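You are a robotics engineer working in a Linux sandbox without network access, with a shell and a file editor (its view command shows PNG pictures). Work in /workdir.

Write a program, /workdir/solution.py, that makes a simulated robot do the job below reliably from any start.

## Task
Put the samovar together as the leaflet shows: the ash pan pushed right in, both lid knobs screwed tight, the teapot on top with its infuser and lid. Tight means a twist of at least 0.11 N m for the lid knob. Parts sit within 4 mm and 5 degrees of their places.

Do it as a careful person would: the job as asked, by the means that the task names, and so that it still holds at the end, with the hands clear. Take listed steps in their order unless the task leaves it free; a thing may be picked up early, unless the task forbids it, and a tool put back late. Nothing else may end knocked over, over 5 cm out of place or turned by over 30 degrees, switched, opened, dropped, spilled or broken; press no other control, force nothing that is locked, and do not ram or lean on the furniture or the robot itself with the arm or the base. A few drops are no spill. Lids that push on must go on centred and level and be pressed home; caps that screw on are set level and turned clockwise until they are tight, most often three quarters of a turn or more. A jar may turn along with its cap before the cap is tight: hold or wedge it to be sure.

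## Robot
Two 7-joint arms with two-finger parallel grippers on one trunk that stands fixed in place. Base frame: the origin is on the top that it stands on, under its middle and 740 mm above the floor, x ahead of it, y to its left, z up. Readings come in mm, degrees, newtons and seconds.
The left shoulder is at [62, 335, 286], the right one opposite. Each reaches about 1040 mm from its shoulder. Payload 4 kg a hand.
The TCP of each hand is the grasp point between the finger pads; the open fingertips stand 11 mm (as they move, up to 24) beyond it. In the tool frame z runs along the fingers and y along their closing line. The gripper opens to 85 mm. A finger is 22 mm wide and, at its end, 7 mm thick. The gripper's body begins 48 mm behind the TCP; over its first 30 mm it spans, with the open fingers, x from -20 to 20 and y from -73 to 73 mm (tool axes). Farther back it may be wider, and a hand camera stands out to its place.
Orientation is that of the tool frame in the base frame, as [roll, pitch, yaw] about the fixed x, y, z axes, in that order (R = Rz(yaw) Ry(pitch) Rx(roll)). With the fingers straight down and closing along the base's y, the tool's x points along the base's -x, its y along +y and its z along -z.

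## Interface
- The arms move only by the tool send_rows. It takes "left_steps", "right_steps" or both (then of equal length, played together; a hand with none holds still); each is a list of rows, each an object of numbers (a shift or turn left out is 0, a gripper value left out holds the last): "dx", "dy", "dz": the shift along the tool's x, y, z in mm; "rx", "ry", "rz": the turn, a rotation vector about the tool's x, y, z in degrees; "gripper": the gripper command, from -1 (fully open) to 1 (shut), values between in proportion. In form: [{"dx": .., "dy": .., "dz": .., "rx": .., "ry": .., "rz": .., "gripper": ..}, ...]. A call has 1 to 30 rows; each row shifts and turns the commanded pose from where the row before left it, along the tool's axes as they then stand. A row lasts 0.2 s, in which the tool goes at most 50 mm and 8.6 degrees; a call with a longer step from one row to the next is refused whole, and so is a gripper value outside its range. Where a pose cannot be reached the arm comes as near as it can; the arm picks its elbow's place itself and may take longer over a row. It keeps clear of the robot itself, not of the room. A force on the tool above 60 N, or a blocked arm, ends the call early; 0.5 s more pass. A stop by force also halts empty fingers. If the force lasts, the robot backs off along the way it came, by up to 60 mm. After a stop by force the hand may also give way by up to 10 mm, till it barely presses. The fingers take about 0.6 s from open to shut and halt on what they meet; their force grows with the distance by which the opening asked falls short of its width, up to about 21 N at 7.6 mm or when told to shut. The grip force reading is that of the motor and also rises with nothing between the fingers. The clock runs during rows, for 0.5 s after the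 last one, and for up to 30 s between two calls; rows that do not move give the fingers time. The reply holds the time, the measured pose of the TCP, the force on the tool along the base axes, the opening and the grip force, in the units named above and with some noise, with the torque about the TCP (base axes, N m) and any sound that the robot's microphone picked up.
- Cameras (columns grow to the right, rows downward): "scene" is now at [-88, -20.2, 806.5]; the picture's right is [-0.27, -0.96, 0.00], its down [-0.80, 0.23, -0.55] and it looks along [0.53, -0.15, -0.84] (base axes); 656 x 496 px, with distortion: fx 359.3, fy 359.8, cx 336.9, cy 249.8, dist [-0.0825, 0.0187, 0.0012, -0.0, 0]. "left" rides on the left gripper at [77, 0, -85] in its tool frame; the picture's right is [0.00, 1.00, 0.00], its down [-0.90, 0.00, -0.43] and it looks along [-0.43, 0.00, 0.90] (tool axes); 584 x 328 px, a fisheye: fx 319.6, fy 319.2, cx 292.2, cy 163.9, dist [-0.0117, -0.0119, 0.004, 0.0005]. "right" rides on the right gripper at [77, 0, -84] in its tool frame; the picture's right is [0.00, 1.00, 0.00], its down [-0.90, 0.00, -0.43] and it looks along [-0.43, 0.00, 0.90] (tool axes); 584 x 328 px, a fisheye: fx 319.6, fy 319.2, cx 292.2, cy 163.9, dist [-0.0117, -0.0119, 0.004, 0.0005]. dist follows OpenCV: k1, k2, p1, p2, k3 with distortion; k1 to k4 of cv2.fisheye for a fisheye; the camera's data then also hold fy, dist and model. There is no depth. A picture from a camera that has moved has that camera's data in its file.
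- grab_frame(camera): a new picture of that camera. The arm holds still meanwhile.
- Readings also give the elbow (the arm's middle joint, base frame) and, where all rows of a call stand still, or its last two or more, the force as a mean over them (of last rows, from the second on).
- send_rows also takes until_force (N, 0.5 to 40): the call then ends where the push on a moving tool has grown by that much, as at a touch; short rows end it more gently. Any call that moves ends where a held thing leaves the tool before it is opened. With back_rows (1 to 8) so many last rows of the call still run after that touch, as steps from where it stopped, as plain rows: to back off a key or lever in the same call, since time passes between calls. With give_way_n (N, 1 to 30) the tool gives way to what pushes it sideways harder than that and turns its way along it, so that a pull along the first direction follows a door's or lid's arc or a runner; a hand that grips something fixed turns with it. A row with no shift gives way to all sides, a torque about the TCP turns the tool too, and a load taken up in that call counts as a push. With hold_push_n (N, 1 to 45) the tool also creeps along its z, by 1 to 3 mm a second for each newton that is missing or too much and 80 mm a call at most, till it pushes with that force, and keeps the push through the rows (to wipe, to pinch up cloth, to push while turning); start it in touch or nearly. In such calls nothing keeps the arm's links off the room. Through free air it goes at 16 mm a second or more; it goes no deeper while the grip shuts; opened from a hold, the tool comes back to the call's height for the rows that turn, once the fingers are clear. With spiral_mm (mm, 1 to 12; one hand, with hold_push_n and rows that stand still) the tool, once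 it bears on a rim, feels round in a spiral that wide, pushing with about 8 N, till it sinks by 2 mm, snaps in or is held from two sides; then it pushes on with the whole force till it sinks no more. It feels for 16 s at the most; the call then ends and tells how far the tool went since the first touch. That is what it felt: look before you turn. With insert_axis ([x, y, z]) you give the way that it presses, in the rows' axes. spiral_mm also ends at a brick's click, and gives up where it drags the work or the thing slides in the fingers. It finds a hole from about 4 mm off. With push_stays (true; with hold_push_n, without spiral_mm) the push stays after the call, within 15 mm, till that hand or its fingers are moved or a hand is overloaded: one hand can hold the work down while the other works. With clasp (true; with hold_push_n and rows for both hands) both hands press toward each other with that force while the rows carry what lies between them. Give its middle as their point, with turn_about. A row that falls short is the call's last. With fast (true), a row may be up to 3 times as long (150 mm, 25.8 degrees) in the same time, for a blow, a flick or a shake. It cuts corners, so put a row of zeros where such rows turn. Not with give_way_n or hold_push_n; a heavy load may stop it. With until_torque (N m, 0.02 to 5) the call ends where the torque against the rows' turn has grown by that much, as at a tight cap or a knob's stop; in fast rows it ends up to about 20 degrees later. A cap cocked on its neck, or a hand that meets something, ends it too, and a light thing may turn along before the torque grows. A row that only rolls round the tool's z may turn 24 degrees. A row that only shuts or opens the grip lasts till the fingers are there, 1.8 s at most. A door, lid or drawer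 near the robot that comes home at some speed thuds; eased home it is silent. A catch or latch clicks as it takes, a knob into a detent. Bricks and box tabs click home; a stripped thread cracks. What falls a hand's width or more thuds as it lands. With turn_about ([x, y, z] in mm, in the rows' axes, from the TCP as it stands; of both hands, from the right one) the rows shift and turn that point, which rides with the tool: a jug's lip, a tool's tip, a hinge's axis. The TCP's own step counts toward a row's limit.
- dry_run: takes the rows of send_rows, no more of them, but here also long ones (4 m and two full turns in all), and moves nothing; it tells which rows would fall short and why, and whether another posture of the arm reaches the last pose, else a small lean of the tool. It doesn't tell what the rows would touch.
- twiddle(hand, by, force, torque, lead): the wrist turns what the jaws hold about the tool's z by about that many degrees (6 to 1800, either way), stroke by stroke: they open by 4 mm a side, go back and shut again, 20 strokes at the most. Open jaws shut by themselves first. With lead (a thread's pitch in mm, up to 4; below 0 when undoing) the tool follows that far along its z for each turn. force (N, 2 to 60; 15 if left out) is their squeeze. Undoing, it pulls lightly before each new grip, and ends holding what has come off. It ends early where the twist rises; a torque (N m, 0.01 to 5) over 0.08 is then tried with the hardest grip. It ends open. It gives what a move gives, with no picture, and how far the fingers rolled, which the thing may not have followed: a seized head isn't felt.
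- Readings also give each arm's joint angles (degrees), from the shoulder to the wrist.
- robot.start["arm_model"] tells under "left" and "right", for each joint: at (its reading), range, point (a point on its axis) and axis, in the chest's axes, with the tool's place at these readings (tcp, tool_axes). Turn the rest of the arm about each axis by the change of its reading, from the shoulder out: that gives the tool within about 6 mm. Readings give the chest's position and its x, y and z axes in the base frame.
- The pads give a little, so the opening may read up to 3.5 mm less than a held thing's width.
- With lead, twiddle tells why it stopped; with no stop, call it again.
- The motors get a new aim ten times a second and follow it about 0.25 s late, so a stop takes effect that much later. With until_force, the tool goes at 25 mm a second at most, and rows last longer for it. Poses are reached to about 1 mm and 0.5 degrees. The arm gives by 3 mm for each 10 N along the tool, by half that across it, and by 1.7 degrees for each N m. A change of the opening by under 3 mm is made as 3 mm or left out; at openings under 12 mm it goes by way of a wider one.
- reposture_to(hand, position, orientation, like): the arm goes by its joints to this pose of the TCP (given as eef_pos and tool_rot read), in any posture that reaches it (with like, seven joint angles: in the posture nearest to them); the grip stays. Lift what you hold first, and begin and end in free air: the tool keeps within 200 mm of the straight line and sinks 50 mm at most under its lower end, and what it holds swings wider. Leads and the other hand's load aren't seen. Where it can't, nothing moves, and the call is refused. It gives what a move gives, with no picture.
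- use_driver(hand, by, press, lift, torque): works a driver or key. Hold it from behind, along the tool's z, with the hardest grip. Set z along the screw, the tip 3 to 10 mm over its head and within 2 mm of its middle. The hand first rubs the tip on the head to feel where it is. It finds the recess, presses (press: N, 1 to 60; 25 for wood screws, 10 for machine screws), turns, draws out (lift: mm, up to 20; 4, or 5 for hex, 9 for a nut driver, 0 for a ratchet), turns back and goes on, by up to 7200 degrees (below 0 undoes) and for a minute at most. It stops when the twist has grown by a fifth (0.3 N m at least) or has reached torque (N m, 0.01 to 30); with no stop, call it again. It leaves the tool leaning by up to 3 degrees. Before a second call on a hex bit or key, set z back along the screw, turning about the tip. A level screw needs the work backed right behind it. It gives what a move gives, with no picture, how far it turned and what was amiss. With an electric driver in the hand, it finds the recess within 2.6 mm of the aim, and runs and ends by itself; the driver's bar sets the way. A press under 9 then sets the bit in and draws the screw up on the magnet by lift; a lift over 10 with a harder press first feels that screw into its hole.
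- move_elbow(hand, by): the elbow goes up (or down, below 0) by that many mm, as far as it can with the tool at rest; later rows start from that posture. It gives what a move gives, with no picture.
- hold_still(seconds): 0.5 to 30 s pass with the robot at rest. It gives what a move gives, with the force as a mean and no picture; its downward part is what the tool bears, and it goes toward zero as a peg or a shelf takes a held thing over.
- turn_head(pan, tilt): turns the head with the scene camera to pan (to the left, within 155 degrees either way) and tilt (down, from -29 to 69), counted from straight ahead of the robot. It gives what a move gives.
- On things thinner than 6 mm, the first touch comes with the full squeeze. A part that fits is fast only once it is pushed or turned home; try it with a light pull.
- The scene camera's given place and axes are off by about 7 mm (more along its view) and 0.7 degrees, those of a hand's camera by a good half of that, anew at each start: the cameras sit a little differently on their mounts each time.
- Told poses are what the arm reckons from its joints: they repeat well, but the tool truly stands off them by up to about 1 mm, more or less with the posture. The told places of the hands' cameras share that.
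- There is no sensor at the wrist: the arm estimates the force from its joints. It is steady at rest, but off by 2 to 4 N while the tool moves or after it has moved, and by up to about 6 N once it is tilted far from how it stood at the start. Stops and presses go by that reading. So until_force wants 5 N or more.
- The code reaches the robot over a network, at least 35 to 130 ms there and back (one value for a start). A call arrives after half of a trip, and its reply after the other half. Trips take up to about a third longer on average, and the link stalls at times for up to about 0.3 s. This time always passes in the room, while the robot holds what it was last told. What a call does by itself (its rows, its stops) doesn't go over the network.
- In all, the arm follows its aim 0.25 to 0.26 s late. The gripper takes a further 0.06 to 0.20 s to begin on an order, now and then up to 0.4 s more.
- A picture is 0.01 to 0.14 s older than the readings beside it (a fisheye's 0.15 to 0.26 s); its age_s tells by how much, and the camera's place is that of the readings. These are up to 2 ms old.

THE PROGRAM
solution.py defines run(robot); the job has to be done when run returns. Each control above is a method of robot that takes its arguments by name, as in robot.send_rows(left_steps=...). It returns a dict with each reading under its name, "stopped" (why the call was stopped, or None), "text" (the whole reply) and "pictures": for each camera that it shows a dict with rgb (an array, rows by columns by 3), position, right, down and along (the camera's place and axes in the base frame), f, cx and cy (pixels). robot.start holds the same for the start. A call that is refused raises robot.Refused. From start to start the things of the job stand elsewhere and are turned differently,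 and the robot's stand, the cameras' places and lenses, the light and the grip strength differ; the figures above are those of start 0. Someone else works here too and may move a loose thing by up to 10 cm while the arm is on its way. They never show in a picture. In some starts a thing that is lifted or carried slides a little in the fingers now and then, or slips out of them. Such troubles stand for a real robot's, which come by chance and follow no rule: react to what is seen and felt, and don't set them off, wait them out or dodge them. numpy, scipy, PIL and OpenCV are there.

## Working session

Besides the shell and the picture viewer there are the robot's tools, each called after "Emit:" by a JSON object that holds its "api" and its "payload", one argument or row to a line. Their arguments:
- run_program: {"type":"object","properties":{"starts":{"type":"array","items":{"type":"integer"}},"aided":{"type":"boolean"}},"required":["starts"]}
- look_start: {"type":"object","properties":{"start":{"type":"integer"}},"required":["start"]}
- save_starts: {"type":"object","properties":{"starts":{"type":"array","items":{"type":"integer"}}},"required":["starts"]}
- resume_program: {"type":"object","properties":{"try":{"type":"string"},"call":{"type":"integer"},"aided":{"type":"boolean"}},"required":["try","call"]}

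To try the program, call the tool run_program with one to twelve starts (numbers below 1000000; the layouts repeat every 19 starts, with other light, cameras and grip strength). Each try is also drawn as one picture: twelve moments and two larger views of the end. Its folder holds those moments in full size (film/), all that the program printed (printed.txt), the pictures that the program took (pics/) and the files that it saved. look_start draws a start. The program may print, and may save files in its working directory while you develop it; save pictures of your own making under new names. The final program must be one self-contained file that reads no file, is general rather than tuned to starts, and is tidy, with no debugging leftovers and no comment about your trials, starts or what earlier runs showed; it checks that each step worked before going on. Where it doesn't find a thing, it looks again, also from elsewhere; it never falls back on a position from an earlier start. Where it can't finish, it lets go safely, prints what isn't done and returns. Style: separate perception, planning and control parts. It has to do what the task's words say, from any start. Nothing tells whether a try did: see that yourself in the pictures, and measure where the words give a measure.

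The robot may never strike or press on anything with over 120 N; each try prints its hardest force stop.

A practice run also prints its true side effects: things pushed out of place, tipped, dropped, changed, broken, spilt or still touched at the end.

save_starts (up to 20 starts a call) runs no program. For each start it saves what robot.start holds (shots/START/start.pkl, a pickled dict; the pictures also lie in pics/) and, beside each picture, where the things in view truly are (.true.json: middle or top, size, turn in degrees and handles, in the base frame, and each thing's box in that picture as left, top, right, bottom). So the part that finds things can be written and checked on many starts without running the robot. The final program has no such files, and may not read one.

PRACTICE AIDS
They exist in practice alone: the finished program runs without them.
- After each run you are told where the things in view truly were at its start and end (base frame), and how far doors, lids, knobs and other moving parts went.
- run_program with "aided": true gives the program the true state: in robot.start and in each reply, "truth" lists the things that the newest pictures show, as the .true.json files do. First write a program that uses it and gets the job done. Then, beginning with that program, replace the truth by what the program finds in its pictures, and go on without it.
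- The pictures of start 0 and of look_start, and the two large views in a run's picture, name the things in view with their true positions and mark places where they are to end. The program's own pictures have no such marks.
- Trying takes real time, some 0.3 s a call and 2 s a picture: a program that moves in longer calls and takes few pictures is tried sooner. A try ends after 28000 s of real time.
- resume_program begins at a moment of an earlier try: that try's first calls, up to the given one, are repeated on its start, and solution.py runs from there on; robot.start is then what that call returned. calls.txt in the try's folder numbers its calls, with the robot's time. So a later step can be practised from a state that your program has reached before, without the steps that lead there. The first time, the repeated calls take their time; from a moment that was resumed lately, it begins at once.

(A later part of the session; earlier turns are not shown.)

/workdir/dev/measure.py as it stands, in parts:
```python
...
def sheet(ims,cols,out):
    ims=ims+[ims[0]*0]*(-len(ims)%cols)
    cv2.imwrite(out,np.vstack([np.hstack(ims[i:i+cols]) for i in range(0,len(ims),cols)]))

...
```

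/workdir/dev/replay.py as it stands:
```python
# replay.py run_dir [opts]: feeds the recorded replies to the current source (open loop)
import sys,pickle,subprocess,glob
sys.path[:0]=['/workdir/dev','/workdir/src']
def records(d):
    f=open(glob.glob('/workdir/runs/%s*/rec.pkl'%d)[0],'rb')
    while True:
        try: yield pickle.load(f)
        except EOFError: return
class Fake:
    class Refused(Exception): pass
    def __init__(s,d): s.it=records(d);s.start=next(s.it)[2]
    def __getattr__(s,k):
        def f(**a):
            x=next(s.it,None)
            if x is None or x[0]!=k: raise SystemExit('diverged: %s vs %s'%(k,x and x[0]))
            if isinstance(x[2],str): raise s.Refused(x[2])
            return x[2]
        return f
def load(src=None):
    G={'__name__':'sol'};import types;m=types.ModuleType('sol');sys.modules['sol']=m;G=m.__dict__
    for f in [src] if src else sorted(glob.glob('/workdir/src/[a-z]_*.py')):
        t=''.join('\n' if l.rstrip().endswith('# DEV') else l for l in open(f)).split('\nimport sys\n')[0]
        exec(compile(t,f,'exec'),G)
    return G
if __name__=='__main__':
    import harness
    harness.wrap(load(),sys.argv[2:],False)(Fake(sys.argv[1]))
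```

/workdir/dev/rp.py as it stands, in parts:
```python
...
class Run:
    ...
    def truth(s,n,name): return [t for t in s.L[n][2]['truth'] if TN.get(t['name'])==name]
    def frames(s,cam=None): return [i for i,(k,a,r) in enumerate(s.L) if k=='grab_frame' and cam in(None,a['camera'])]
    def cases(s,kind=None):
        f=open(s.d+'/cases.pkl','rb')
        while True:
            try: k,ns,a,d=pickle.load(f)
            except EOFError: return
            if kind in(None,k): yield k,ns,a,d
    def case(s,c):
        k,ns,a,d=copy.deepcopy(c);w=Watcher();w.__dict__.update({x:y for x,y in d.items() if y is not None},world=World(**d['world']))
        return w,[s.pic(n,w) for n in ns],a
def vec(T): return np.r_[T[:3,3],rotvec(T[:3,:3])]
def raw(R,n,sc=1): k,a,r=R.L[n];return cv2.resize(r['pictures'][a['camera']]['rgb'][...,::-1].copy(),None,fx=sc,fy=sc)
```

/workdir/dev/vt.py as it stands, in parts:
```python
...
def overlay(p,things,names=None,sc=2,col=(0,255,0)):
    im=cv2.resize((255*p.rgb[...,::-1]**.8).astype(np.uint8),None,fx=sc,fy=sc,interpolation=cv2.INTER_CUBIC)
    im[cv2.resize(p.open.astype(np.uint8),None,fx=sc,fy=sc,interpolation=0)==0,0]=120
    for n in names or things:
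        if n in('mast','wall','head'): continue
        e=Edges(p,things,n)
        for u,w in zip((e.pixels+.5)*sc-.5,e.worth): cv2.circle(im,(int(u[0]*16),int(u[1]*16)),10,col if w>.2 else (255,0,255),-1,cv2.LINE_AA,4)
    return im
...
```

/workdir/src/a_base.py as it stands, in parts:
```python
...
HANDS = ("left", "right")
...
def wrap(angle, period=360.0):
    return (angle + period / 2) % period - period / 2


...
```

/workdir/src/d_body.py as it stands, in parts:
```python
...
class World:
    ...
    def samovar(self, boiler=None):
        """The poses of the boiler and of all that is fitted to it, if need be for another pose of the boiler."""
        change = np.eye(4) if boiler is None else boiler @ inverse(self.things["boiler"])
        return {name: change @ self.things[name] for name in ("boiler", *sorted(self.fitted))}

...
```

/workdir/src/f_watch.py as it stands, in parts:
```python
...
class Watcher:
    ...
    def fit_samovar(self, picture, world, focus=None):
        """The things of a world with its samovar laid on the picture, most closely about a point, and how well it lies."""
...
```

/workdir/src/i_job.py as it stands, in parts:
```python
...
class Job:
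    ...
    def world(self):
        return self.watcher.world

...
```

Emit:
{"api": "run_program", "payload": {
  "starts": [145,146,147,148,149,150,151,139,143],
  "aided": true
}}

```text
start 145: the program ran to its end; ended at 865 s after 355 calls; force stops 0; side effects: none; picture: runs/025_start145/film.png
truly, at the start (base frame, mm): samovar boiler middle [363.0, 177.0, 90.0], turned -47.0 degrees; ash pan middle [572.0, 60.0, 14.0], turned 76.0 degrees; tap handle middle [236.0, 10.0, 24.0], turned -7.0 degrees; charcoal insert middle [345.0, 22.0, 51.0], turned 145.0 degrees; boiler lid middle [72.0, -139.0, 16.0], turned -125.0 degrees; teapot ring middle [153.0, 192.0, 16.0], turned -20.0 degrees; enamel teapot middle [511.0, 316.0, 36.0], turned -49.0 degrees; tea infuser middle [564.0, 203.0, 26.0], turned -136.0 degrees; teapot lid middle [707.0, 425.0, 16.0], turned 155.0 degrees; lid knob middle [364.0, -248.0, 11.0], turned -74.0 degrees; lid knob middle [398.0, -144.0, 11.0], turned -40.0 degrees; small parts block middle [298.0, -198.0, 15.0], turned 43.0 degrees; samovar leaflet middle [360.0, 495.0, 133.0], turned 44.0 degrees
truly, at the end (base frame, mm): samovar boiler middle [442.0, 134.0, 90.0], turned -64.0 degrees; ash pan middle [477.0, -30.0, 29.0], turned 52.0 degrees; tap handle middle [236.0, 10.0, 24.0], turned -7.0 degrees; charcoal insert middle [345.0, 22.0, 51.0], turned 145.0 degrees; boiler lid middle [72.0, -139.0, 16.0], turned -125.0 degrees; teapot ring middle [153.0, 192.0, 16.0], turned -20.0 degrees; enamel teapot middle [511.0, 316.0, 36.0], turned -49.0 degrees; tea infuser middle [564.0, 203.0, 26.0], turned -136.0 degrees; teapot lid middle [707.0, 425.0, 16.0], turned 155.0 degrees; lid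 knob middle [364.0, -248.0, 11.0], turned -74.0 degrees; lid knob middle [398.0, -144.0, 11.0], turned -40.0 degrees; samovar leaflet middle [360.0, 495.0, 133.0], turned 44.0 degrees
104 the fingers missed the boiler's rim
121 the pan is not where it was
122 the samovar is not where it was
166 the pan is nowhere to be seen
203 the pan is nowhere to be seen
235 the pan is nowhere to be seen
272 the pan is nowhere to be seen
299 the left arm finds no free way
353 the pan is nowhere to be seen
355 Not done: pan, handle, insert, lid, knob 1, knob 2, 
355 END real 1699 s

start 146: the program ran to its end; ended at 1158 s after 590 calls; force stops 0; side effects: none; picture: runs/025_start146/film.png
truly, at the start (base frame, mm): samovar boiler middle [479.0, 126.0, 90.0], turned 4.0 degrees; ash pan middle [443.0, 273.0, 14.0], turned -62.0 degrees; tap handle middle [552.0, 253.0, 24.0], turned 89.0 degrees; charcoal insert middle [718.0, 200.0, 51.0], turned -165.0 degrees; boiler lid middle [895.0, 110.0, 16.0], turned -143.0 degrees; teapot ring middle [285.0, 291.0, 16.0], turned 91.0 degrees; enamel teapot middle [273.0, 58.0, 36.0], turned 75.0 degrees; tea infuser middle [269.0, 197.0, 26.0], turned -96.0 degrees; teapot lid middle [156.0, 253.0, 16.0], turned 0.0 degrees; lid knob middle [681.0, 435.0, 11.0], turned 124.0 degrees; lid knob middle [620.0, 393.0, 11.0], turned 110.0 degrees; samovar leaflet middle [325.0, -191.0, 133.0], turned -172.0 degrees
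truly, at the end (base frame, mm): samovar boiler middle [479.0, 131.0, 90.0], turned 18.0 degrees; ash pan middle [539.0, 87.0, 30.0], turned 18.0 degrees; tap handle middle [406.0, 108.0, 90.0], turned -161.0 degrees; charcoal insert middle [521.0, 145.0, 141.0], turned -177.0 degrees; boiler lid middle [125.0, 124.0, 16.0], turned 30.0 degrees; teapot ring middle [285.0, 291.0, 16.0], turned 91.0 degrees; enamel teapot middle [273.0, 58.0, 36.0], turned 75.0 degrees; tea infuser middle [269.0, 197.0, 26.0], turned -96.0 degrees; teapot lid middle [156.0, 253.0, 16.0], turned 0.0 degrees; lid knob middle [681.0, 435.0, 11.0], turned 124.0 degrees; lid knob middle [620.0, 393.0, 11.0], turned 110.0 degrees; samovar leaflet middle [325.0, -191.0, 133.0], turned -172.0 degrees
170 the handle does not sit right
216 FORCED lid [870. 110. 132.]
231 the samovar is not where it was
269 the samovar is not where it was
305 the samovar is not where it was
341 the samovar is not where it was
379 the samovar is not where it was
417 the samovar is not where it was
454 the samovar is not where it was
491 the samovar is not where it was
528 the samovar is not where it was
566 the samovar is not where it was
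590 Not done: lid, knob 1, knob 2, ring, teapot, infuser
590 END real 3016 s

start 147: the program ran to its end; ended at 1238 s after 535 calls; force stops 0; side effects: none; picture: runs/025_start147/film.png
truly, at the start (base frame, mm): samovar boiler middle [304.0, 195.0, 90.0], turned 48.0 degrees; ash pan middle [497.0, 165.0, 14.0], turned 166.0 degrees; tap handle middle [304.0, -190.0, 24.0], turned -176.0 degrees; charcoal insert middle [163.0, 289.0, 51.0], turned 26.0 degrees; boiler lid middle [164.0, -38.0, 16.0], turned -48.0 degrees; teapot ring middle [778.0, 384.0, 16.0], turned -97.0 degrees; enamel teapot middle [455.0, 390.0, 36.0], turned 56.0 degrees; tea infuser middle [557.0, 331.0, 26.0], turned 159.0 degrees; teapot lid middle [657.0, 325.0, 16.0], turned 142.0 degrees; lid knob middle [362.0, -120.0, 11.0], turned 63.0 degrees; lid knob middle [390.0, 14.0, 11.0], turned 21.0 degrees; small parts block middle [317.0, -69.0, 15.0], turned 58.0 degrees; samovar leaflet middle [223.0, 586.0, 133.0], turned 48.0 degrees
truly, at the end (base frame, mm): samovar boiler middle [302.0, 198.0, 90.0], turned 49.0 degrees; ash pan middle [376.0, 190.0, 29.0], turned 48.0 degrees; tap handle middle [251.0, 140.0, 90.0], turned -131.0 degrees; charcoal insert middle [288.0, 231.0, 121.0], turned 30.0 degrees; boiler lid middle [164.0, -38.0, 16.0], turned -48.0 degrees; teapot ring middle [778.0, 384.0, 16.0], turned -97.0 degrees; enamel teapot middle [455.0, 390.0, 36.0], turned 56.0 degrees; tea infuser middle [557.0, 331.0, 26.0], turned 159.0 degrees; teapot lid middle [657.0, 325.0, 16.0], turned 142.0 degrees; lid knob middle [362.0, -120.0, 11.0], turned 63.0 degrees; lid knob middle [390.0, 14.0, 11.0], turned 21.0 degrees; samovar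 leaflet middle [223.0, 586.0, 133.0], turned 48.0 degrees
119 FORCED handle [286.  99. 269.]
194 FORCED insert [275. 237. 374.]
238 the right arm finds no free way
243 reposture_to was refused: it found no way there; not
273 the insert is nowhere to be seen
303 the insert is nowhere to be seen
339 the insert is nowhere to be seen
391 the insert is nowhere to be seen
422 the insert is nowhere to be seen
462 the insert is nowhere to be seen
497 the insert is nowhere to be seen
534 the insert is nowhere to be seen
535 Not done: insert, lid, knob 1, knob 2, ring, teapot,
535 END real 2571 s

start 148: the program ran to its end; ended at 1327 s after 726 calls; force stops 0; side effects: none; picture: runs/025_start148/film.png
truly, at the start (base frame, mm): samovar boiler middle [239.0, 234.0, 90.0], turned -40.0 degrees; ash pan middle [517.0, 152.0, 14.0], turned -88.0 degrees; tap handle middle [437.0, -73.0, 24.0], turned 66.0 degrees; charcoal insert middle [356.0, 5.0, 51.0], turned 12.0 degrees; boiler lid middle [164.0, 11.0, 16.0], turned 44.0 degrees; teapot ring middle [475.0, 339.0, 16.0], turned -88.0 degrees; enamel teapot middle [643.0, 455.0, 36.0], turned -173.0 degrees; tea infuser middle [563.0, 273.0, 26.0], turned 159.0 degrees; teapot lid middle [756.0, 323.0, 16.0], turned -100.0 degrees; lid knob middle [349.0, -162.0, 11.0], turned 122.0 degrees; lid knob middle [472.0, -102.0, 11.0], turned 12.0 degrees; small parts block middle [310.0, -134.0, 15.0], turned 42.0 degrees; samovar leaflet middle [378.0, 578.0, 133.0], turned 42.0 degrees
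truly, at the end (base frame, mm): samovar boiler middle [298.0, 268.0, 90.0], turned -50.0 degrees; ash pan middle [278.0, 197.0, 29.0], turned -50.0 degrees; tap handle middle [249.0, 328.0, 90.0], turned -50.0 degrees; boiler lid middle [326.0, 236.0, 170.0], turned 125.0 degrees; teapot ring middle [324.0, 235.0, 200.0], turned -109.0 degrees; enamel teapot middle [324.0, 235.0, 246.0], turned -51.0 degrees; tea infuser middle [325.0, 235.0, 268.0], turned 125.0 degrees; teapot lid middle [325.0, 234.0, 303.0], turned -132.0 degrees; lid knob middle [294.0, 281.0, 192.0], turned -111.0 degrees; lid knob middle [358.0, 191.0, 192.0], turned -176.0 degrees; samovar leaflet middle [378.0, 579.0, 133.0], turned 42.0 degrees
162 FORCED handle [311. 412. 294.]
171 there is no way to bring the handle to its seat
287 FORCED insert [358.  10. 256.]
347 the knob 1 lies otherwise than planned
421 (left hand): the held thing left the tool; the comma
439 (left hand): the held thing left the tool; the comma
482 (left hand): the held thing left the tool; the comma
695 FORCED potlid [580. 237. 330.]
700 there is no way to bring the potlid to its seat
726 The samovar is assembled.
726 END real 3239 s

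start 149: the program ran to its end; ended at 834 s after 419 calls; force stops 0; side effects: none; picture: runs/025_start149/film.png
truly, at the start (base frame, mm): samovar boiler middle [272.0, 172.0, 90.0], turned 141.0 degrees; ash pan middle [450.0, 226.0, 14.0], turned -19.0 degrees; tap handle middle [474.0, 111.0, 24.0], turned -25.0 degrees; charcoal insert middle [448.0, -14.0, 51.0], turned -99.0 degrees; boiler lid middle [104.0, -140.0, 16.0], turned -66.0 degrees; teapot ring middle [648.0, 210.0, 16.0], turned 88.0 degrees; enamel teapot middle [502.0, 505.0, 36.0], turned -124.0 degrees; tea infuser middle [612.0, 326.0, 26.0], turned 108.0 degrees; teapot lid middle [749.0, 422.0, 16.0], turned -145.0 degrees; lid knob middle [252.0, -46.0, 11.0], turned -80.0 degrees; lid knob middle [345.0, 15.0, 11.0], turned 156.0 degrees; samovar leaflet middle [251.0, 638.0, 133.0], turned 59.0 degrees; small parts block middle [317.0, -81.0, 15.0], turned 50.0 degrees
truly, at the end (base frame, mm): samovar boiler middle [267.0, 162.0, 90.0], turned 140.0 degrees; ash pan middle [274.0, 236.0, 30.0], turned 140.0 degrees; tap handle middle [326.0, 113.0, 90.0], turned -41.0 degrees; charcoal insert middle [234.0, 190.0, 141.0], turned -116.0 degrees; boiler lid middle [232.0, 19.0, 27.0], turned -53.0 degrees; teapot ring middle [648.0, 210.0, 16.0], turned 88.0 degrees; enamel teapot middle [502.0, 505.0, 36.0], turned -124.0 degrees; tea infuser middle [612.0, 326.0, 26.0], turned 108.0 degrees; teapot lid middle [749.0, 422.0, 16.0], turned -145.0 degrees; lid knob middle [261.0, -47.0, 11.0], turned 6.0 degrees; lid knob middle [345.0, 15.0, 11.0], turned 156.0 degrees; samovar leaflet middle [251.0, 638.0, 133.0], turned 59.0 degrees
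52 in row 3 (left hand): the held thing left the tool; 
58 there is no way to bring the pan to its seat
142 FORCED insert [457.  33. 265.]
148 the insert has gone
213 FORCED lid [235.  23. 237.]
221 the lid has gone
270 the lid has gone
312 the lid is not where it was
326 the lid is not where it was
340 the lid is not where it was
354 the lid is not where it was
368 the lid is not where it was
382 the lid is not where it was
393 the lid has gone
416 the lid has gone
419 Not done: lid, knob 1, knob 2, ring, teapot, infuser
419 END real 1937 s

start 150: the program ran to its end; ended at 963 s after 489 calls; force stops 0; side effects: none; picture: runs/025_start150/film.png
truly, at the start (base frame, mm): samovar boiler middle [359.0, 243.0, 90.0], turned 66.0 degrees; ash pan middle [583.0, 161.0, 14.0], turned 133.0 degrees; tap handle middle [221.0, -175.0, 24.0], turned 139.0 degrees; charcoal insert middle [147.0, 196.0, 51.0], turned 177.0 degrees; boiler lid middle [164.0, -68.0, 16.0], turned -48.0 degrees; teapot ring middle [462.0, 85.0, 16.0], turned 148.0 degrees; enamel teapot middle [610.0, 513.0, 36.0], turned 129.0 degrees; tea infuser middle [685.0, 307.0, 26.0], turned 42.0 degrees; teapot lid middle [778.0, 511.0, 16.0], turned -174.0 degrees; lid knob middle [300.0, -59.0, 11.0], turned 121.0 degrees; lid knob middle [423.0, -7.0, 11.0], turned 142.0 degrees; samovar leaflet middle [351.0, 615.0, 133.0], turned 45.0 degrees; small parts block middle [335.0, -99.0, 15.0], turned 30.0 degrees
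truly, at the end (base frame, mm): samovar boiler middle [345.0, 255.0, 90.0], turned 78.0 degrees; ash pan middle [413.0, 284.0, 29.0], turned 78.0 degrees; tap handle middle [328.0, 180.0, 90.0], turned 71.0 degrees; boiler lid middle [352.0, 298.0, 170.0], turned 74.0 degrees; teapot ring middle [354.0, 297.0, 200.0], turned -167.0 degrees; enamel teapot middle [354.0, 295.0, 246.0], turned 76.0 degrees; tea infuser middle [685.0, 307.0, 26.0], turned 42.0 degrees; teapot lid middle [778.0, 511.0, 16.0], turned -174.0 degrees; lid knob middle [337.0, 245.0, 192.0], turned 113.0 degrees; lid knob middle [367.0, 351.0, 192.0], turned 64.0 degrees; samovar leaflet middle [351.0, 615.0, 133.0], turned 45.0 degrees
105 FORCED handle [341. 141. 168.]
181 FORCED insert [251. 227. 349.]
251 FORCED lid [174. -64. 112.]
445 FORCED ring [478. 197. 220.]
486 FORCED teapot [355. 296. 356.]
486 no camera gets close enough
486 no camera gets close enough
486 no camera gets close enough
486 no camera gets close enough
486 no camera gets close enough
486 no camera gets close enough
486 no camera gets close enough
486 no camera gets close enough
486 no camera gets close enough
486 no camera gets close enough
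489 Not done: ring, teapot, infuser, potlid
489 END real 2466 s

start 151: the program ran to its end; ended at 1143 s after 632 calls; force stops 0; side effects: st pot lid on the floor; picture: runs/025_start151/film.png
truly, at the start (base frame, mm): samovar boiler middle [257.0, 139.0, 90.0], turned 13.0 degrees; ash pan middle [562.0, 116.0, 14.0], turned 115.0 degrees; tap handle middle [353.0, -30.0, 24.0], turned -120.0 degrees; charcoal insert middle [453.0, -158.0, 51.0], turned 151.0 degrees; boiler lid middle [121.0, -74.0, 16.0], turned 138.0 degrees; teapot ring middle [820.0, 297.0, 16.0], turned 99.0 degrees; enamel teapot middle [522.0, 410.0, 36.0], turned -150.0 degrees; tea infuser middle [603.0, 337.0, 26.0], turned 147.0 degrees; teapot lid middle [671.0, 166.0, 16.0], turned -134.0 degrees; lid knob middle [385.0, -246.0, 11.0], turned 33.0 degrees; lid knob middle [398.0, -112.0, 33.0], turned 37.0 degrees; samovar leaflet middle [293.0, 543.0, 133.0], turned 44.0 degrees; small parts block middle [351.0, -147.0, 15.0], turned 37.0 degrees
truly, at the end (base frame, mm): samovar boiler middle [257.0, 144.0, 90.0], turned 28.0 degrees; ash pan middle [323.0, 110.0, 29.0], turned 28.0 degrees; tap handle middle [188.0, 108.0, 90.0], turned -152.0 degrees; boiler lid middle [294.0, 165.0, 170.0], turned -157.0 degrees; teapot ring middle [295.0, 164.0, 200.0], turned -52.0 degrees; enamel teapot middle [294.0, 163.0, 246.0], turned 28.0 degrees; tea infuser middle [294.0, 164.0, 268.0], turned 23.0 degrees; teapot lid middle [1107.0, 489.0, -726.0], turned 52.0 degrees; lid knob middle [243.0, 143.0, 192.0], turned -45.0 degrees; samovar leaflet middle [293.0, 543.0, 133.0], turned 44.0 degrees
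68 (left hand): the held thing left the tool; the comma
73 there is no way to bring the pan to its seat
105 the pan is not where it was
220 FORCED insert [446. -13. 359.]
224 the insert lies otherwise than planned
270 FORCED lid [151. -64. 125.]
387 (left hand): the held thing left the tool; the comma
393 the knob 2 lies otherwise than planned
549 in row 3 (left hand): the held thing left the tool; 
553 FORCED infuser [590. 237. 132.]
560 the infuser has gone
630 FORCED potlid [366. 140. 393.]
630 no camera gets close enough
630 no camera gets close enough
630 no camera gets close enough
630 no camera gets close enough
630 no camera gets close enough
630 no camera gets close enough
630 no camera gets close enough
632 Not done: infuser, potlid
632 END real 3076 s

start 139: the program ran to its end; ended at 1103 s after 516 calls; force stops 0; side effects: none; picture: runs/025_start139/film.png
truly, at the start (base frame, mm): samovar boiler middle [160.0, 114.0, 90.0], turned 13.0 degrees; ash pan middle [469.0, 111.0, 14.0], turned -179.0 degrees; tap handle middle [420.0, -143.0, 24.0], turned -103.0 degrees; charcoal insert middle [348.0, -12.0, 51.0], turned 141.0 degrees; boiler lid middle [23.0, -180.0, 16.0], turned 42.0 degrees; teapot ring middle [602.0, 69.0, 16.0], turned 63.0 degrees; enamel teapot middle [449.0, 283.0, 36.0], turned 40.0 degrees; tea infuser middle [534.0, 198.0, 26.0], turned 62.0 degrees; teapot lid middle [708.0, 309.0, 16.0], turned -33.0 degrees; lid knob middle [219.0, -109.0, 27.0], turned 98.0 degrees; lid knob middle [380.0, -234.0, 11.0], turned 29.0 degrees; small parts block middle [256.0, -114.0, 15.0], turned 14.0 degrees; samovar leaflet middle [374.0, 519.0, 133.0], turned 40.0 degrees
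truly, at the end (base frame, mm): samovar boiler middle [213.0, 192.0, 90.0], turned -23.0 degrees; ash pan middle [229.0, 120.0, 29.0], turned -23.0 degrees; tap handle middle [142.0, 222.0, 90.0], turned 157.0 degrees; charcoal insert middle [252.0, 176.0, 141.0], turned 158.0 degrees; boiler lid middle [253.0, 177.0, 170.0], turned 150.0 degrees; teapot ring middle [253.0, 176.0, 200.0], turned 92.0 degrees; enamel teapot middle [529.0, 242.0, 39.0], turned 73.0 degrees; tea infuser middle [558.0, 176.0, 26.0], turned 45.0 degrees; teapot lid middle [708.0, 309.0, 16.0], turned -33.0 degrees; lid knob middle [300.0, 150.0, 192.0], turned -83.0 degrees; lid knob middle [205.0, 204.0, 192.0], turned -39.0 degrees; samovar leaflet middle [374.0, 519.0, 133.0], turned 40.0 degrees
216 FORCED lid [253. 175. 244.]
229 the knob is not where it was
304 in row 3 (left hand): the held thing left the tool; 
452 FORCED ring [567.  96. 124.]
493 FORCED teapot [432. 257. 201.]
505 no camera gets close enough
506 no camera gets close enough
507 no camera gets close enough
508 no camera gets close enough
509 no camera gets close enough
510 no camera gets close enough
511 no camera gets close enough
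512 no camera gets close enough
513 no camera gets close enough
514 no camera gets close enough
516 Not done: teapot, infuser, potlid
516 END real 2719 s

start 143: the program ran to its end; ended at 211 s after 79 calls; force stops 0; side effects: none; picture: runs/025_start143/film.png
truly, at the start (base frame, mm): samovar boiler middle [388.0, 167.0, 90.0], turned 55.0 degrees; ash pan middle [636.0, 157.0, 14.0], turned 23.0 degrees; tap handle middle [536.0, 97.0, 24.0], turned -161.0 degrees; charcoal insert middle [255.0, 53.0, 51.0], turned -17.0 degrees; boiler lid middle [115.0, -106.0, 16.0], turned -152.0 degrees; teapot ring middle [537.0, 321.0, 16.0], turned -83.0 degrees; enamel teapot middle [635.0, 601.0, 36.0], turned 62.0 degrees; tea infuser middle [642.0, 443.0, 26.0], turned 79.0 degrees; teapot lid middle [792.0, 409.0, 16.0], turned -57.0 degrees; lid knob middle [426.0, -138.0, 11.0], turned -76.0 degrees; lid knob middle [476.0, -75.0, 11.0], turned -92.0 degrees; samovar leaflet middle [366.0, 616.0, 133.0], turned 58.0 degrees; small parts block middle [388.0, -103.0, 15.0], turned 49.0 degrees
truly, at the end (base frame, mm): samovar boiler middle [395.0, 172.0, 90.0], turned 70.0 degrees; ash pan middle [645.0, 148.0, 14.0], turned 22.0 degrees; tap handle middle [536.0, 97.0, 24.0], turned -161.0 degrees; charcoal insert middle [255.0, 53.0, 51.0], turned -17.0 degrees; boiler lid middle [115.0, -106.0, 16.0], turned -152.0 degrees; teapot ring middle [537.0, 321.0, 16.0], turned -83.0 degrees; enamel teapot middle [635.0, 601.0, 36.0], turned 62.0 degrees; tea infuser middle [642.0, 443.0, 26.0], turned 79.0 degrees; teapot lid middle [792.0, 409.0, 16.0], turned -57.0 degrees; lid knob middle [426.0, -138.0, 11.0], turned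 -76.0 degrees; lid knob middle [476.0, -75.0, 11.0], turned -92.0 degrees; samovar leaflet middle [366.0, 616.0, 133.0], turned 58.0 degrees
66 FORCED pan [646. 132. 101.]
67 no camera gets close enough
68 no camera gets close enough
69 no camera gets close enough
70 no camera gets close enough
71 no camera gets close enough
72 no camera gets close enough
73 no camera gets close enough
74 no camera gets close enough
75 no camera gets close enough
79 Not done: pan, handle, insert, lid, knob 1, knob 2, 
79 END real 469 s
```

```bash
cd /workdir; grep -h TORQUE runs/025_*/trace.txt | cut -d' ' -f5- | cut -c1-200; cat > /tmp/t.py <<'EOF'
from rp import *
for run in sorted(glob.glob('/workdir/runs/02[01245]_*')):
    try: R=Run(run.split('/')[-1])
    except Exception as e: continue
    t0=None;out=[];lifts=0
    for i,(k,a,r) in enumerate(R.L):
        if isinstance(r,str) or k in('start','grab_frame'): continue
        for h in HANDS:
            st=a.get(h+'_steps')
            if st and st[0].get('gripper')==1 and r[h+'_opening']>10: t0=r['time_s'];p0=np.array(r[h+'_eef_pos']);H=h;w=r[h+'_opening'];lifts+=1
        if 'held thing left' in (r.get('stopped') or ''): d=np.array(r[H+'_eef_pos'])-p0;out.append('w%.0f %.1fs d%.0f z%.0f'%(w,r['time_s']-t0,np.linalg.norm(d[:2]),d[2]))
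    print(run[-12:],lifts,out)
EOF
dev/py /tmp/t.py
```

```text
[(0.03, -32.0), (0.11, -33.0), (0.19, -34.0), (0.2, -36.0), (0.28, -36.0)]
[(0.07, -77.0), (0.16, -79.0), (0.17, -80.0), (0.28, -81.0), (0.3, -83.0)]
[(0.02, -106.0), (0.35, -107.0)]
[(-0.05, -169.0), (0.08, -170.0), (0.14, -172.0), (-0.15, -173.0), (0.09, -175.0), (0.18, -176.0)]
[(0.02, 121.0), (0.08, 120.0), (0.1, 119.0), (0.18, 118.0), (0.18, 118.0), (0.11, 118.0), (0.16, 118.0), (0.2, 118.0), (0.23, 118.0), (0.23, 117.0), (0.26, 117.0)]
[(-0.1, 69.0), (0.01, 68.0), (0.03, 66.0), (0.05, 65.0), (0.23, 64.0)]
[(0.01, -36.0), (0.17, -37.0), (0.18, -39.0), (0.15, -40.0), (0.28, -41.0)]
[(0.06, -95.0), (0.16, -96.0), (0.12, -98.0), (0.15, -99.0), (0.1, -100.0), (0.23, -100.0), (0.28, -100.0)]
/020_start11 13 []
s/020_start2 11 []
s/020_start4 7 []
s/020_start8 11 []
/021_start11 16 []
s/021_start3 19 ['w22 6.3s d96 z62']
s/021_start4 20 ['w14 2.9s d0 z71', 'w22 3.8s d7 z148', 'w58 5.4s d240 z311']
s/021_start8 16 []
s/022_start0 12 ['w14 2.2s d1 z66', 'w30 2.3s d0 z70']
s/022_start1 6 []
s/022_start5 1 []
s/022_start6 6 []
024_start114 17 []
024_start116 15 []
024_start119 14 []
024_start120 4 ['w30 2.5s d0 z70']
024_start121 22 []
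024_start124 5 ['w14 4.7s d175 z221', 'w14 80.1s d4 z72']
025_start139 18 ['w24 2.5s d0 z70']
025_start143 1 []
025_start145 2 []
025_start146 16 []
025_start147 6 []
025_start148 28 ['w22 6.6s d237 z77', 'w22 6.6s d32 z74', 'w22 8.3s d21 z75']
025_start149 7 ['w14 2.4s d0 z70']
025_start150 20 []
025_start151 25 ['w14 7.6s d60 z70', 'w22 4.0s d0 z130', 'w52 2.4s d0 z70']
```

```bash
cd /workdir; W=170 dev/log 025_start145 94 124 | grep -v "repo.*(array"; cat > /tmp/t.py <<'EOF'
from rp import *
ims=[]
for run,name,ns in (('025_start145','pan',(100,113,119,121)),('025_start149','lid',(221,312)),('025_start139','teapot',(494,504))):
    R=Run(run);F=R.frames()
    for n in ns:
        n=min(F,key=lambda f:abs(f-n));t=R.truth(n,name);print(run,n,R.L[n][1],[(x['centre'],x['yaw'],x['tilt']) for x in t])
        im=raw(R,n);ims.append(cv2.resize(im,None,fx=230/im.shape[0],fy=230/im.shape[0],interpolation=cv2.INTER_AREA))
sheet(ims,3)
EOF
dev/py /tmp/t.py
```

```text
[98 t227] samovar moved [-0.75 0.09 -0.08] 0.20/0.86/0.87 <boiler [1.2 -0.5 -0.] yaw 0.6 tilt 0.0/0> 
[101 t232] samovar moved [2.86 0.15 -0.32] 0.94/0.87/0.97 <boiler [-36.1 51.2 -0.] yaw 0.2 tilt 0.0/0> 
[103 t236] send left at [470.7 203.5 165.8] err [-0.1 0.1 -0.1] F [0.6 1.5 1.2] op 28.5 
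[104 t237] Trouble: the fingers missed the boiler's rim
[115 t262] send right at [508.1 -44.8 33.2] err [0.8 -1.2 10.1] F [0. -1.3 -0.3] op 14.0 STOP
[116 t264] send right at [508.2 -44.6 33.5] err [0.9 -1. 10.4] F [0.1 -0.8 -0.8] op 14.0 STOP
[121 t267] Trouble: the pan is not where it was
[121 t267] STATE pan
[122 t267] Trouble: the samovar is not where it was
[123 t278] send right at [537.5 -60.2 336.4] err [-3.6 3.1 -24.1] F [0.1 0.8 -1.] op 28.0 the arm fell short 
[124 t278] send right at [538.5 -62.4 343.] err [-2.6 0.9 -17.5] F [-0.7 0.3 -2.1] op 28.0 the arm fell short 
025_start145 101 {'camera': 'left'} [([293.0, 109.0, 89.0], -61.0, 0)]
025_start145 113 {'camera': 'right'} [([472.0, -23.0, 79.0], 60.0, 6)]
025_start145 119 {'camera': 'right'} [([477.0, -30.0, 29.0], 52.0, 37)]
025_start145 121 {'camera': 'right'} [([477.0, -30.0, 29.0], 52.0, 37)]
025_start149 221 {'camera': 'left'} [([232.0, 19.0, 27.0], -53.0, 10)]
025_start149 312 {'camera': 'left'} [([232.0, 19.0, 27.0], -53.0, 10)]
025_start139 494 {'camera': 'scene'} [([529.0, 242.0, 39.0], 73.0, 100)]
025_start139 503 {'camera': 'left'} [([529.0, 242.0, 39.0], 73.0, 100)]
```

View /tmp/m.png

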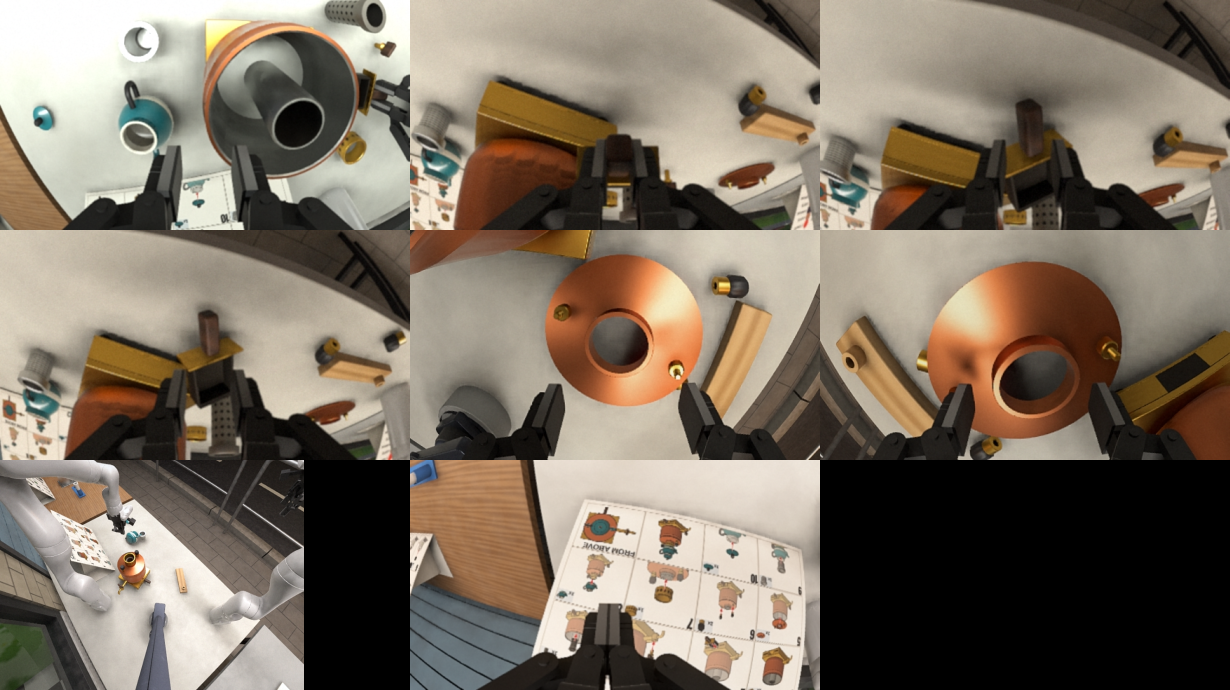

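```bash
cd /workdir; cat > /tmp/t.py <<'EOF'
from rp import *
for run in sorted(glob.glob('/workdir/runs/02[145]_*')):
    R=Run(run.split('/')[-1]);last={};out=[]
    for i,(k,a,r) in enumerate(R.L):
        if isinstance(r,str) or 'truth' not in r: continue
        if 'left_eef_pos' in r: rd=r
        for t in r['truth']:
            n=TN.get(t['name'])
            if n in('knob',None): continue
            c=np.array(t['centre'])
            if n in last and np.linalg.norm(c-last[n][0])>8 and abs(c[2]-last[n][0][2])<3 and all(rd[h+'_grasp_force']<5 or n=='boiler' and rd[h+'_opening']>9 for h in HANDS) and i-last[n][1]<6: out.append('%d %s t%.1f %s %s'%(i,k[:4],rd['time_s'],n,(c-last[n][0])[:2]))
            last[n]=c,i
    print(run[-12:],out[:6])
R=Run('025_start145')
for i in range(98,114):
    k,a,r=R.L[i];print(i,k,r.get('time_s'),r.get('left_eef_pos'),[(t['centre'],t['yaw']) for t in R.truth(i,'boiler')])
EOF
dev/py /tmp/t.py
```

```text
/021_start11 []
s/021_start3 ['11 send t25.8 boiler [-35.  32.]', '12 grab t25.8 boiler [-7.  7.]', '13 repo t35.1 boiler [-16.  16.]']
s/021_start4 []
s/021_start8 []
024_start114 ['46 send t129.3 boiler [-49.  16.]']
024_start116 []
024_start119 []
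024_start120 []
024_start121 ['60 send t148.1 boiler [ 71. -30.]', '61 send t150.5 boiler [10. -4.]']
024_start124 ['9 send t24.8 boiler [-28.  40.]', '11 repo t34.2 boiler [-16.  22.]']
025_start139 ['492 send t1060.8 infuser [ 24. -22.]']
025_start143 []
025_start145 ['100 repo t231.7 boiler [ 27. -37.]', '101 grab t231.7 boiler [ 12. -17.]', '102 send t232.9 boiler [ 17. -22.]']
025_start146 []
025_start147 []
025_start148 []
025_start149 []
025_start150 []
025_start151 ['103 send t255.2 pan [-12.  -8.]', '104 send t256.7 pan [-59. -38.]']
98 grab_frame None None [([386.0, 210.0, 90.0], -62.0)]
99 send_rows 227.9 [324.8, 644.1, 438.7] [([386.0, 210.0, 90.0], -62.0)]
100 reposture_to 231.7 [469.2, 205.1, 241.1] [([413.0, 173.0, 90.0], -62.0)]
101 grab_frame None None [([425.0, 156.0, 90.0], -62.0)]
102 send_rows 232.9 [470.5, 202.9, 210.2] [([442.0, 134.0, 90.0], -64.0)]
103 send_rows 235.5 [470.7, 203.5, 165.8] [([442.0, 134.0, 90.0], -64.0)]
104 send_rows 236.6 [470.7, 203.4, 165.9] [([442.0, 134.0, 90.0], -64.0)]
105 send_rows 237.4 [470.7, 203.5, 165.9] [([442.0, 134.0, 90.0], -64.0)]
106 send_rows 238.6 [470.7, 203.5, 165.8] [([442.0, 134.0, 90.0], -64.0)]
107 send_rows 239.8 [470.4, 203.7, 241.3] [([442.0, 134.0, 90.0], -64.0)]
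108 reposture_to 243.7 [324.7, 644.3, 439.0] [([442.0, 134.0, 90.0], -64.0)]
109 reposture_to 248.4 [325.0, 644.2, 439.0] [([442.0, 134.0, 90.0], -64.0)]
110 reposture_to 252.5 [325.0, 644.2, 439.0] [([442.0, 134.0, 90.0], -64.0)]
111 reposture_to 256.5 [325.1, 644.2, 438.9] [([442.0, 134.0, 90.0], -64.0)]
112 reposture_to 258.5 [324.9, 644.2, 439.0] [([442.0, 134.0, 90.0], -64.0)]
113 grab_frame None None [([442.0, 134.0, 90.0], -64.0)]
```

```bash
cd /workdir; grep -h "inspect handle" runs/02[45]_*/trace.txt | sed 's/  */ /g; s/ t[0-9]* c[0-9]*//' | cut -c1-170; W=160 dev/l 025_start150 140 168; W=160 dev/log 025_start146 217 240 | grep -v "\] send\|repo.*array"
```

```text
[124] inspect handle None off [-0.63 0.31 -0. 0. 0. -3.36] 0.88/0.44/0.94 0.88/0.36/0.91 <handle est-true [ 0.7 1. -0.5] yaw -0.5 tilt 0.0/0>
[150] inspect handle None off [-0.18 0.36 -0. -0. -0. -0.44] 0.94/0.65/0.76 0.95/0.73/0.78 <handle est-true [-0.4 0.1 -0.5] yaw -0.8 tilt 0.0/0>
[161] inspect handle None off [ 0.38 0.25 -0. -0. -0. 0.47] 0.94/0.72/0.86 0.96/0.71/0.78 <handle est-true [-0.1 -0.2 -0.5] yaw 0.6 tilt 0.0/0>
[171] inspect handle None off [-0.49 0.73 0. 0. 0. 0.55] 0.93/0.56/0.69 0.94/0.66/0.82 <handle est-true [ 0.8 0.7 -0.5] yaw 0.3 tilt 0.0/0>
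[168] inspect handle None off [ 0.73 0.24 -0. -0. -0. -0.18] 0.93/0.71/0.71 0.94/0.75/0.68 <handle est-true [ 0.7 -0. -0.5] yaw 0.2 tilt 0.0/0>
[170] inspect handle None off [ 0.07 -0.03 -0. -0. -0. -5.04] 0.90/0.42/0.86 0.91/0.59/0.88 <handle est-true [-0.4 -0.9 -0.5] yaw -6.0 tilt 0.0/0>
[174] inspect handle None off [ 0.1 -0.42 -0. -0. 0. 0.99] 0.95/0.47/0.88 0.98/0.73/0.84 <handle est-true [-0. -1.2 -0.5] yaw -0.1 tilt 0.0/0>
[172] inspect handle None off [-2.41 -0.1 -0. 0. 0. 0.58] 0.82/0.61/0.94 0.84/0.71/0.89 <handle est-true [-1.7 -2.8 -0.5] yaw 0.2 tilt 0.0/0>
[271] inspect handle None off [-0.01 0.51 0. 0. -0. 0.03] 1.00/0.59/0.92 1.00/0.76/0.89 <handle est-true [-0.7 0.5 -0.5] yaw 0.4 tilt 0.0/0>
[127] inspect handle None off [-0.13 -0.43 -0. 0. -0. -0.08] 0.93/0.56/0.85 0.95/0.62/0.88 <handle est-true [-0.3 0.1 -0.5] yaw 0.4 tilt 0.0/0>
[161] inspect handle None off [-0.07 0.2 -0. 0. 0. 0.47] 0.94/0.62/0.78 0.92/0.55/0.73 <handle est-true [-0.4 0.6 -0.5] yaw -0.4 tilt 0.0/0>
[203] inspect handle None off [-0.29 -0.27 -0. -0. -0. -0.15] 0.92/0.71/0.94 0.94/0.77/0.91 <handle est-true [-0.1 0.8 -0.5] yaw -0.7 tilt 0.0/0>
[140] measure handle [394.5 -5.8 7.8] 1.00/0.87/0.94 1.00/0.86/0.91 <handle [0.5 0.2 -0.2] yaw 1.1 tilt 98.7/99>
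[150] in fingers handle [0.96 -0.31 -0.55 0 0 0] 0.91/0.64/0.84 op 29.9 <handle [-0.5 0.2 -0.7] yaw -0.5 tilt 0.1/0>
[152] in fingers handle [1.46 -0.42 -0.84 0 0 -0] 0.92/0.65/0.86 op 29.9 <handle [0.2 -0.3 -1.8] yaw -0.5 tilt 0.1/0>
[156] inserted handle short -0.9
[161] inspect handle off [-0.07 0.2 0 0 0 0.47] 0.94/0.62/0.78 0.92/0.55/0.73 <handle [-0.4 0.6 -0.5] yaw -0.4 tilt 0.0/0>
[162] TAKE insert right seat lean 15 w 45 cost 36 [62 41 -14 73 -5 71 108] [63 45 0 39 -4 81 14]
[217 t401] TAKE lid left seat lean 30 w 55.3 cost 34 [12. 60. -0. 53. -10. 38. 19.] [12. 13. -0. 114. -30. 30. 53.]
[223 t409] measure lid [878.5 104.2 15.8] 0.98/0.83/0.99 0.88/0.83/0.98 <lid [-0.5 0.2 -0.2] yaw -0.3 tilt 0.0/0>
[231 t421] in fingers lid [-0.03 0.52 0.06 0.12 -0. -0.21] 0.66/0.74/0.94 op 55.9 <lid [-0.5 0.3 -0.3] yaw -0.6 tilt 0.1/0>
[231 t421] Trouble: the samovar is not where it was
[236 t436] sight samovar scene True 0.92/0.79/0.87 <boiler [1.7 -0. 0.] yaw 0.0 tilt 0.0/0>
[236 t436] LOOK AT [520.64 144.03 192.2]
[238 t442] sight samovar right True 0.88/0.79/0.93 <boiler [1.4 0.6 0.] yaw -0.1 tilt 0.0/0>
```

```bash
cd /workdir; cat > /tmp/t.py <<'EOF'
from rp import *
for run in sorted(glob.glob('/workdir/runs/02[145]_*')):
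    R=Run(run.split('/')[-1]);out=[];last=None
    for i,(k,a,r) in enumerate(R.L):
        if isinstance(r,str) or 'truth' not in r: continue
        h,b=R.truth(i,'handle'),R.truth(i,'boiler')
        if h and b and h[0]['centre'][2]==90:
            d=wrap(h[0]['yaw']-b[0]['yaw'],180)
            if last is None or abs(d-last)>=2: out.append((i,k[:2],int(d)));last=d
    print(run[-12:],out)
R=Run('025_start146');ims=[]
for c in R.cases('follow_samovar'):
    if c[1][0] in (231,305):
        w,ps,a=R.case(c);p=ps[0];th,v=w.fit_samovar(p,w.world,*a);print(v,vec(inverse(w.world.things['boiler'])@th['boiler']))
        ims+=[overlay(p,th,list(w.world.samovar()),1)]
sheet(ims,2)
EOF
dev/py /tmp/t.py | sed 's/np.float..//g'
```

```text
/021_start11 [(88, 'se', 0)]
s/021_start3 [(175, 'se', 0)]
s/021_start4 [(130, 'se', 0)]
s/021_start8 [(117, 'se', 0)]
024_start114 [(119, 'se', -4)]
024_start116 [(145, 'se', 0)]
024_start119 [(156, 'se', 0)]
024_start120 []
024_start121 [(166, 'se', 1)]
024_start124 []
025_start139 [(163, 'se', 0)]
025_start143 []
025_start145 []
025_start146 [(165, 'se', 1)]
025_start147 [(167, 'se', 0)]
025_start148 [(266, 'se', 0)]
025_start149 [(122, 'se', -1)]
025_start150 [(156, 'se', 1), (228, 'se', -4), (345, 'tw', -7)]
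025_start151 [(198, 'se', 1)]
Verdict(share=(0.6631255193314222), edges=(0.4114903277192607), colours=(0.6408919018635345), area=(5100.794431168034)) [-0.87  0.28 -0.    0.    0.   -0.05]
Verdict(share=(0.7465905376347702), edges=(0.3570329231186793), colours=(0.1994747133169395), area=(5002.386582499745)) [-0.53  0.42  0.    0.    0.   -0.33]
```

View /tmp/m.png

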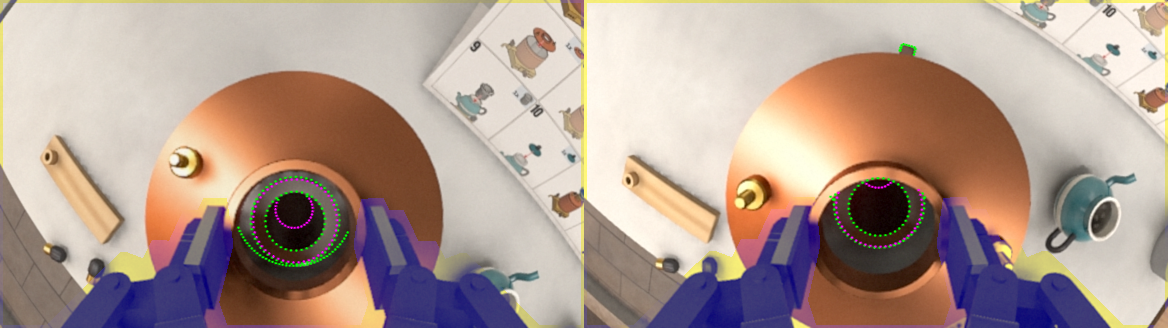

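```bash
cd /workdir; cat > /tmp/t.py <<'EOF'
from rp import *
R=Run('025_start150')
for i in [*range(224,232),343,344,345,346]:
    k,a,r=R.L[i];print(i,k[:5],a.get('hand',list(a)[0][:5]),r.get('time_s'),r.get('left_eef_pos'),r.get('right_eef_pos'),[(t['centre'],t['yaw']) for n in('boiler','handle') for t in R.truth(i,n)])
EOF
dev/py /tmp/t.py | sed 's/\.0//g';  W=160 dev/l 025_start150 205 240
```

```text
224 grab_ camer None None None [([347, 253, 90], 77), ([330, 178, 90], 78)]
225 send_ right 407.7 [325.1, 644.1, 438.8] [356.4, 290.6, 294.4] [([347, 253, 90], 77), ([330, 178, 90], 78)]
226 send_ right 409.5 [325.1, 644.1, 438.8] [356.5, 290.5, 286.8] [([347, 253, 90], 77), ([330, 178, 90], 78)]
227 send_ right 413.7 [325.1, 644.1, 438.8] [356.8, 289.4, 205.6] [([347, 253, 90], 77), ([330, 178, 90], 78)]
228 send_ right 415.5 [325.1, 644.1, 438.8] [356.8, 289.7, 202.2] [([347, 254, 90], 78), ([331, 178, 90], 74)]
229 send_ right 416.9 [325.2, 644.1, 438.8] [356.9, 289.8, 202.3] [([347, 254, 90], 78), ([331, 178, 90], 74)]
230 send_ right 418 [325.1, 644.1, 438.8] [356.9, 282.2, 228.9] [([347, 254, 90], 78), ([331, 178, 90], 74)]
231 grab_ camer None None None [([347, 254, 90], 78), ([331, 178, 90], 74)]
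343 send_ left_ 605.5 [343.8, 241.1, 229.3] [447, -469, 439.2] [([347, 254, 90], 78), ([331, 178, 90], 74)]
344 send_ left_ 608.3 [344.6, 241, 217.8] [447, -469, 439.2] [([347, 254, 90], 78), ([331, 178, 90], 74)]
345 twidd left 672 [344.6, 241.8, 215] [447, -469, 439.2] [([345, 256, 90], 78), ([328, 180, 90], 71)]
346 twidd left 694.5 [343.9, 242.1, 214.3] [447, -469, 439.2] [([345, 256, 90], 78), ([328, 180, 90], 71)]
[205] measure insert [125.6 125.5 51] 1.00/0.85/0.97 1.00/0.85/0.98 <insert [-0.4 -1.5 0] tilt 0.0/0>
[206] TAKE insert right seat lean 15 w 45 cost 27 [67 40 -15 76 1 78 145] [61 47 0 35 -8 85 31]
[213] measure insert [125.7 125.8 51] 1.00/0.89/0.92 1.00/0.92/0.97 <insert [-0.3 -1.2 0] tilt 0.0/0>
[222] in fingers insert [-0.1 0.09 0.36 0 0 -0] 0.93/0.79/0.97 op 43.9 <insert [-1 -0.1 -0.1] tilt 0.3/0>
[224] in fingers insert [-0.27 0.42 1 0 0 -0] 0.93/0.76/0.98 op 43.9 <insert [-1.1 -1.1 -0.5] tilt 0.2/0>
[228] inserted insert short 0.4
[233] inspect insert off [0.36 -0.67 0 0 0 -0] 0.98/0.80/0.98 1.00/0.77/0.95 <insert [-0.5 -0.5 0.2] tilt 0.0/0>
[234] TAKE lid left seat lean 0 w 55.3 cost 24 [75 29 0 109 0 42 -88] [7 3 1 116 0 60 -144]
```

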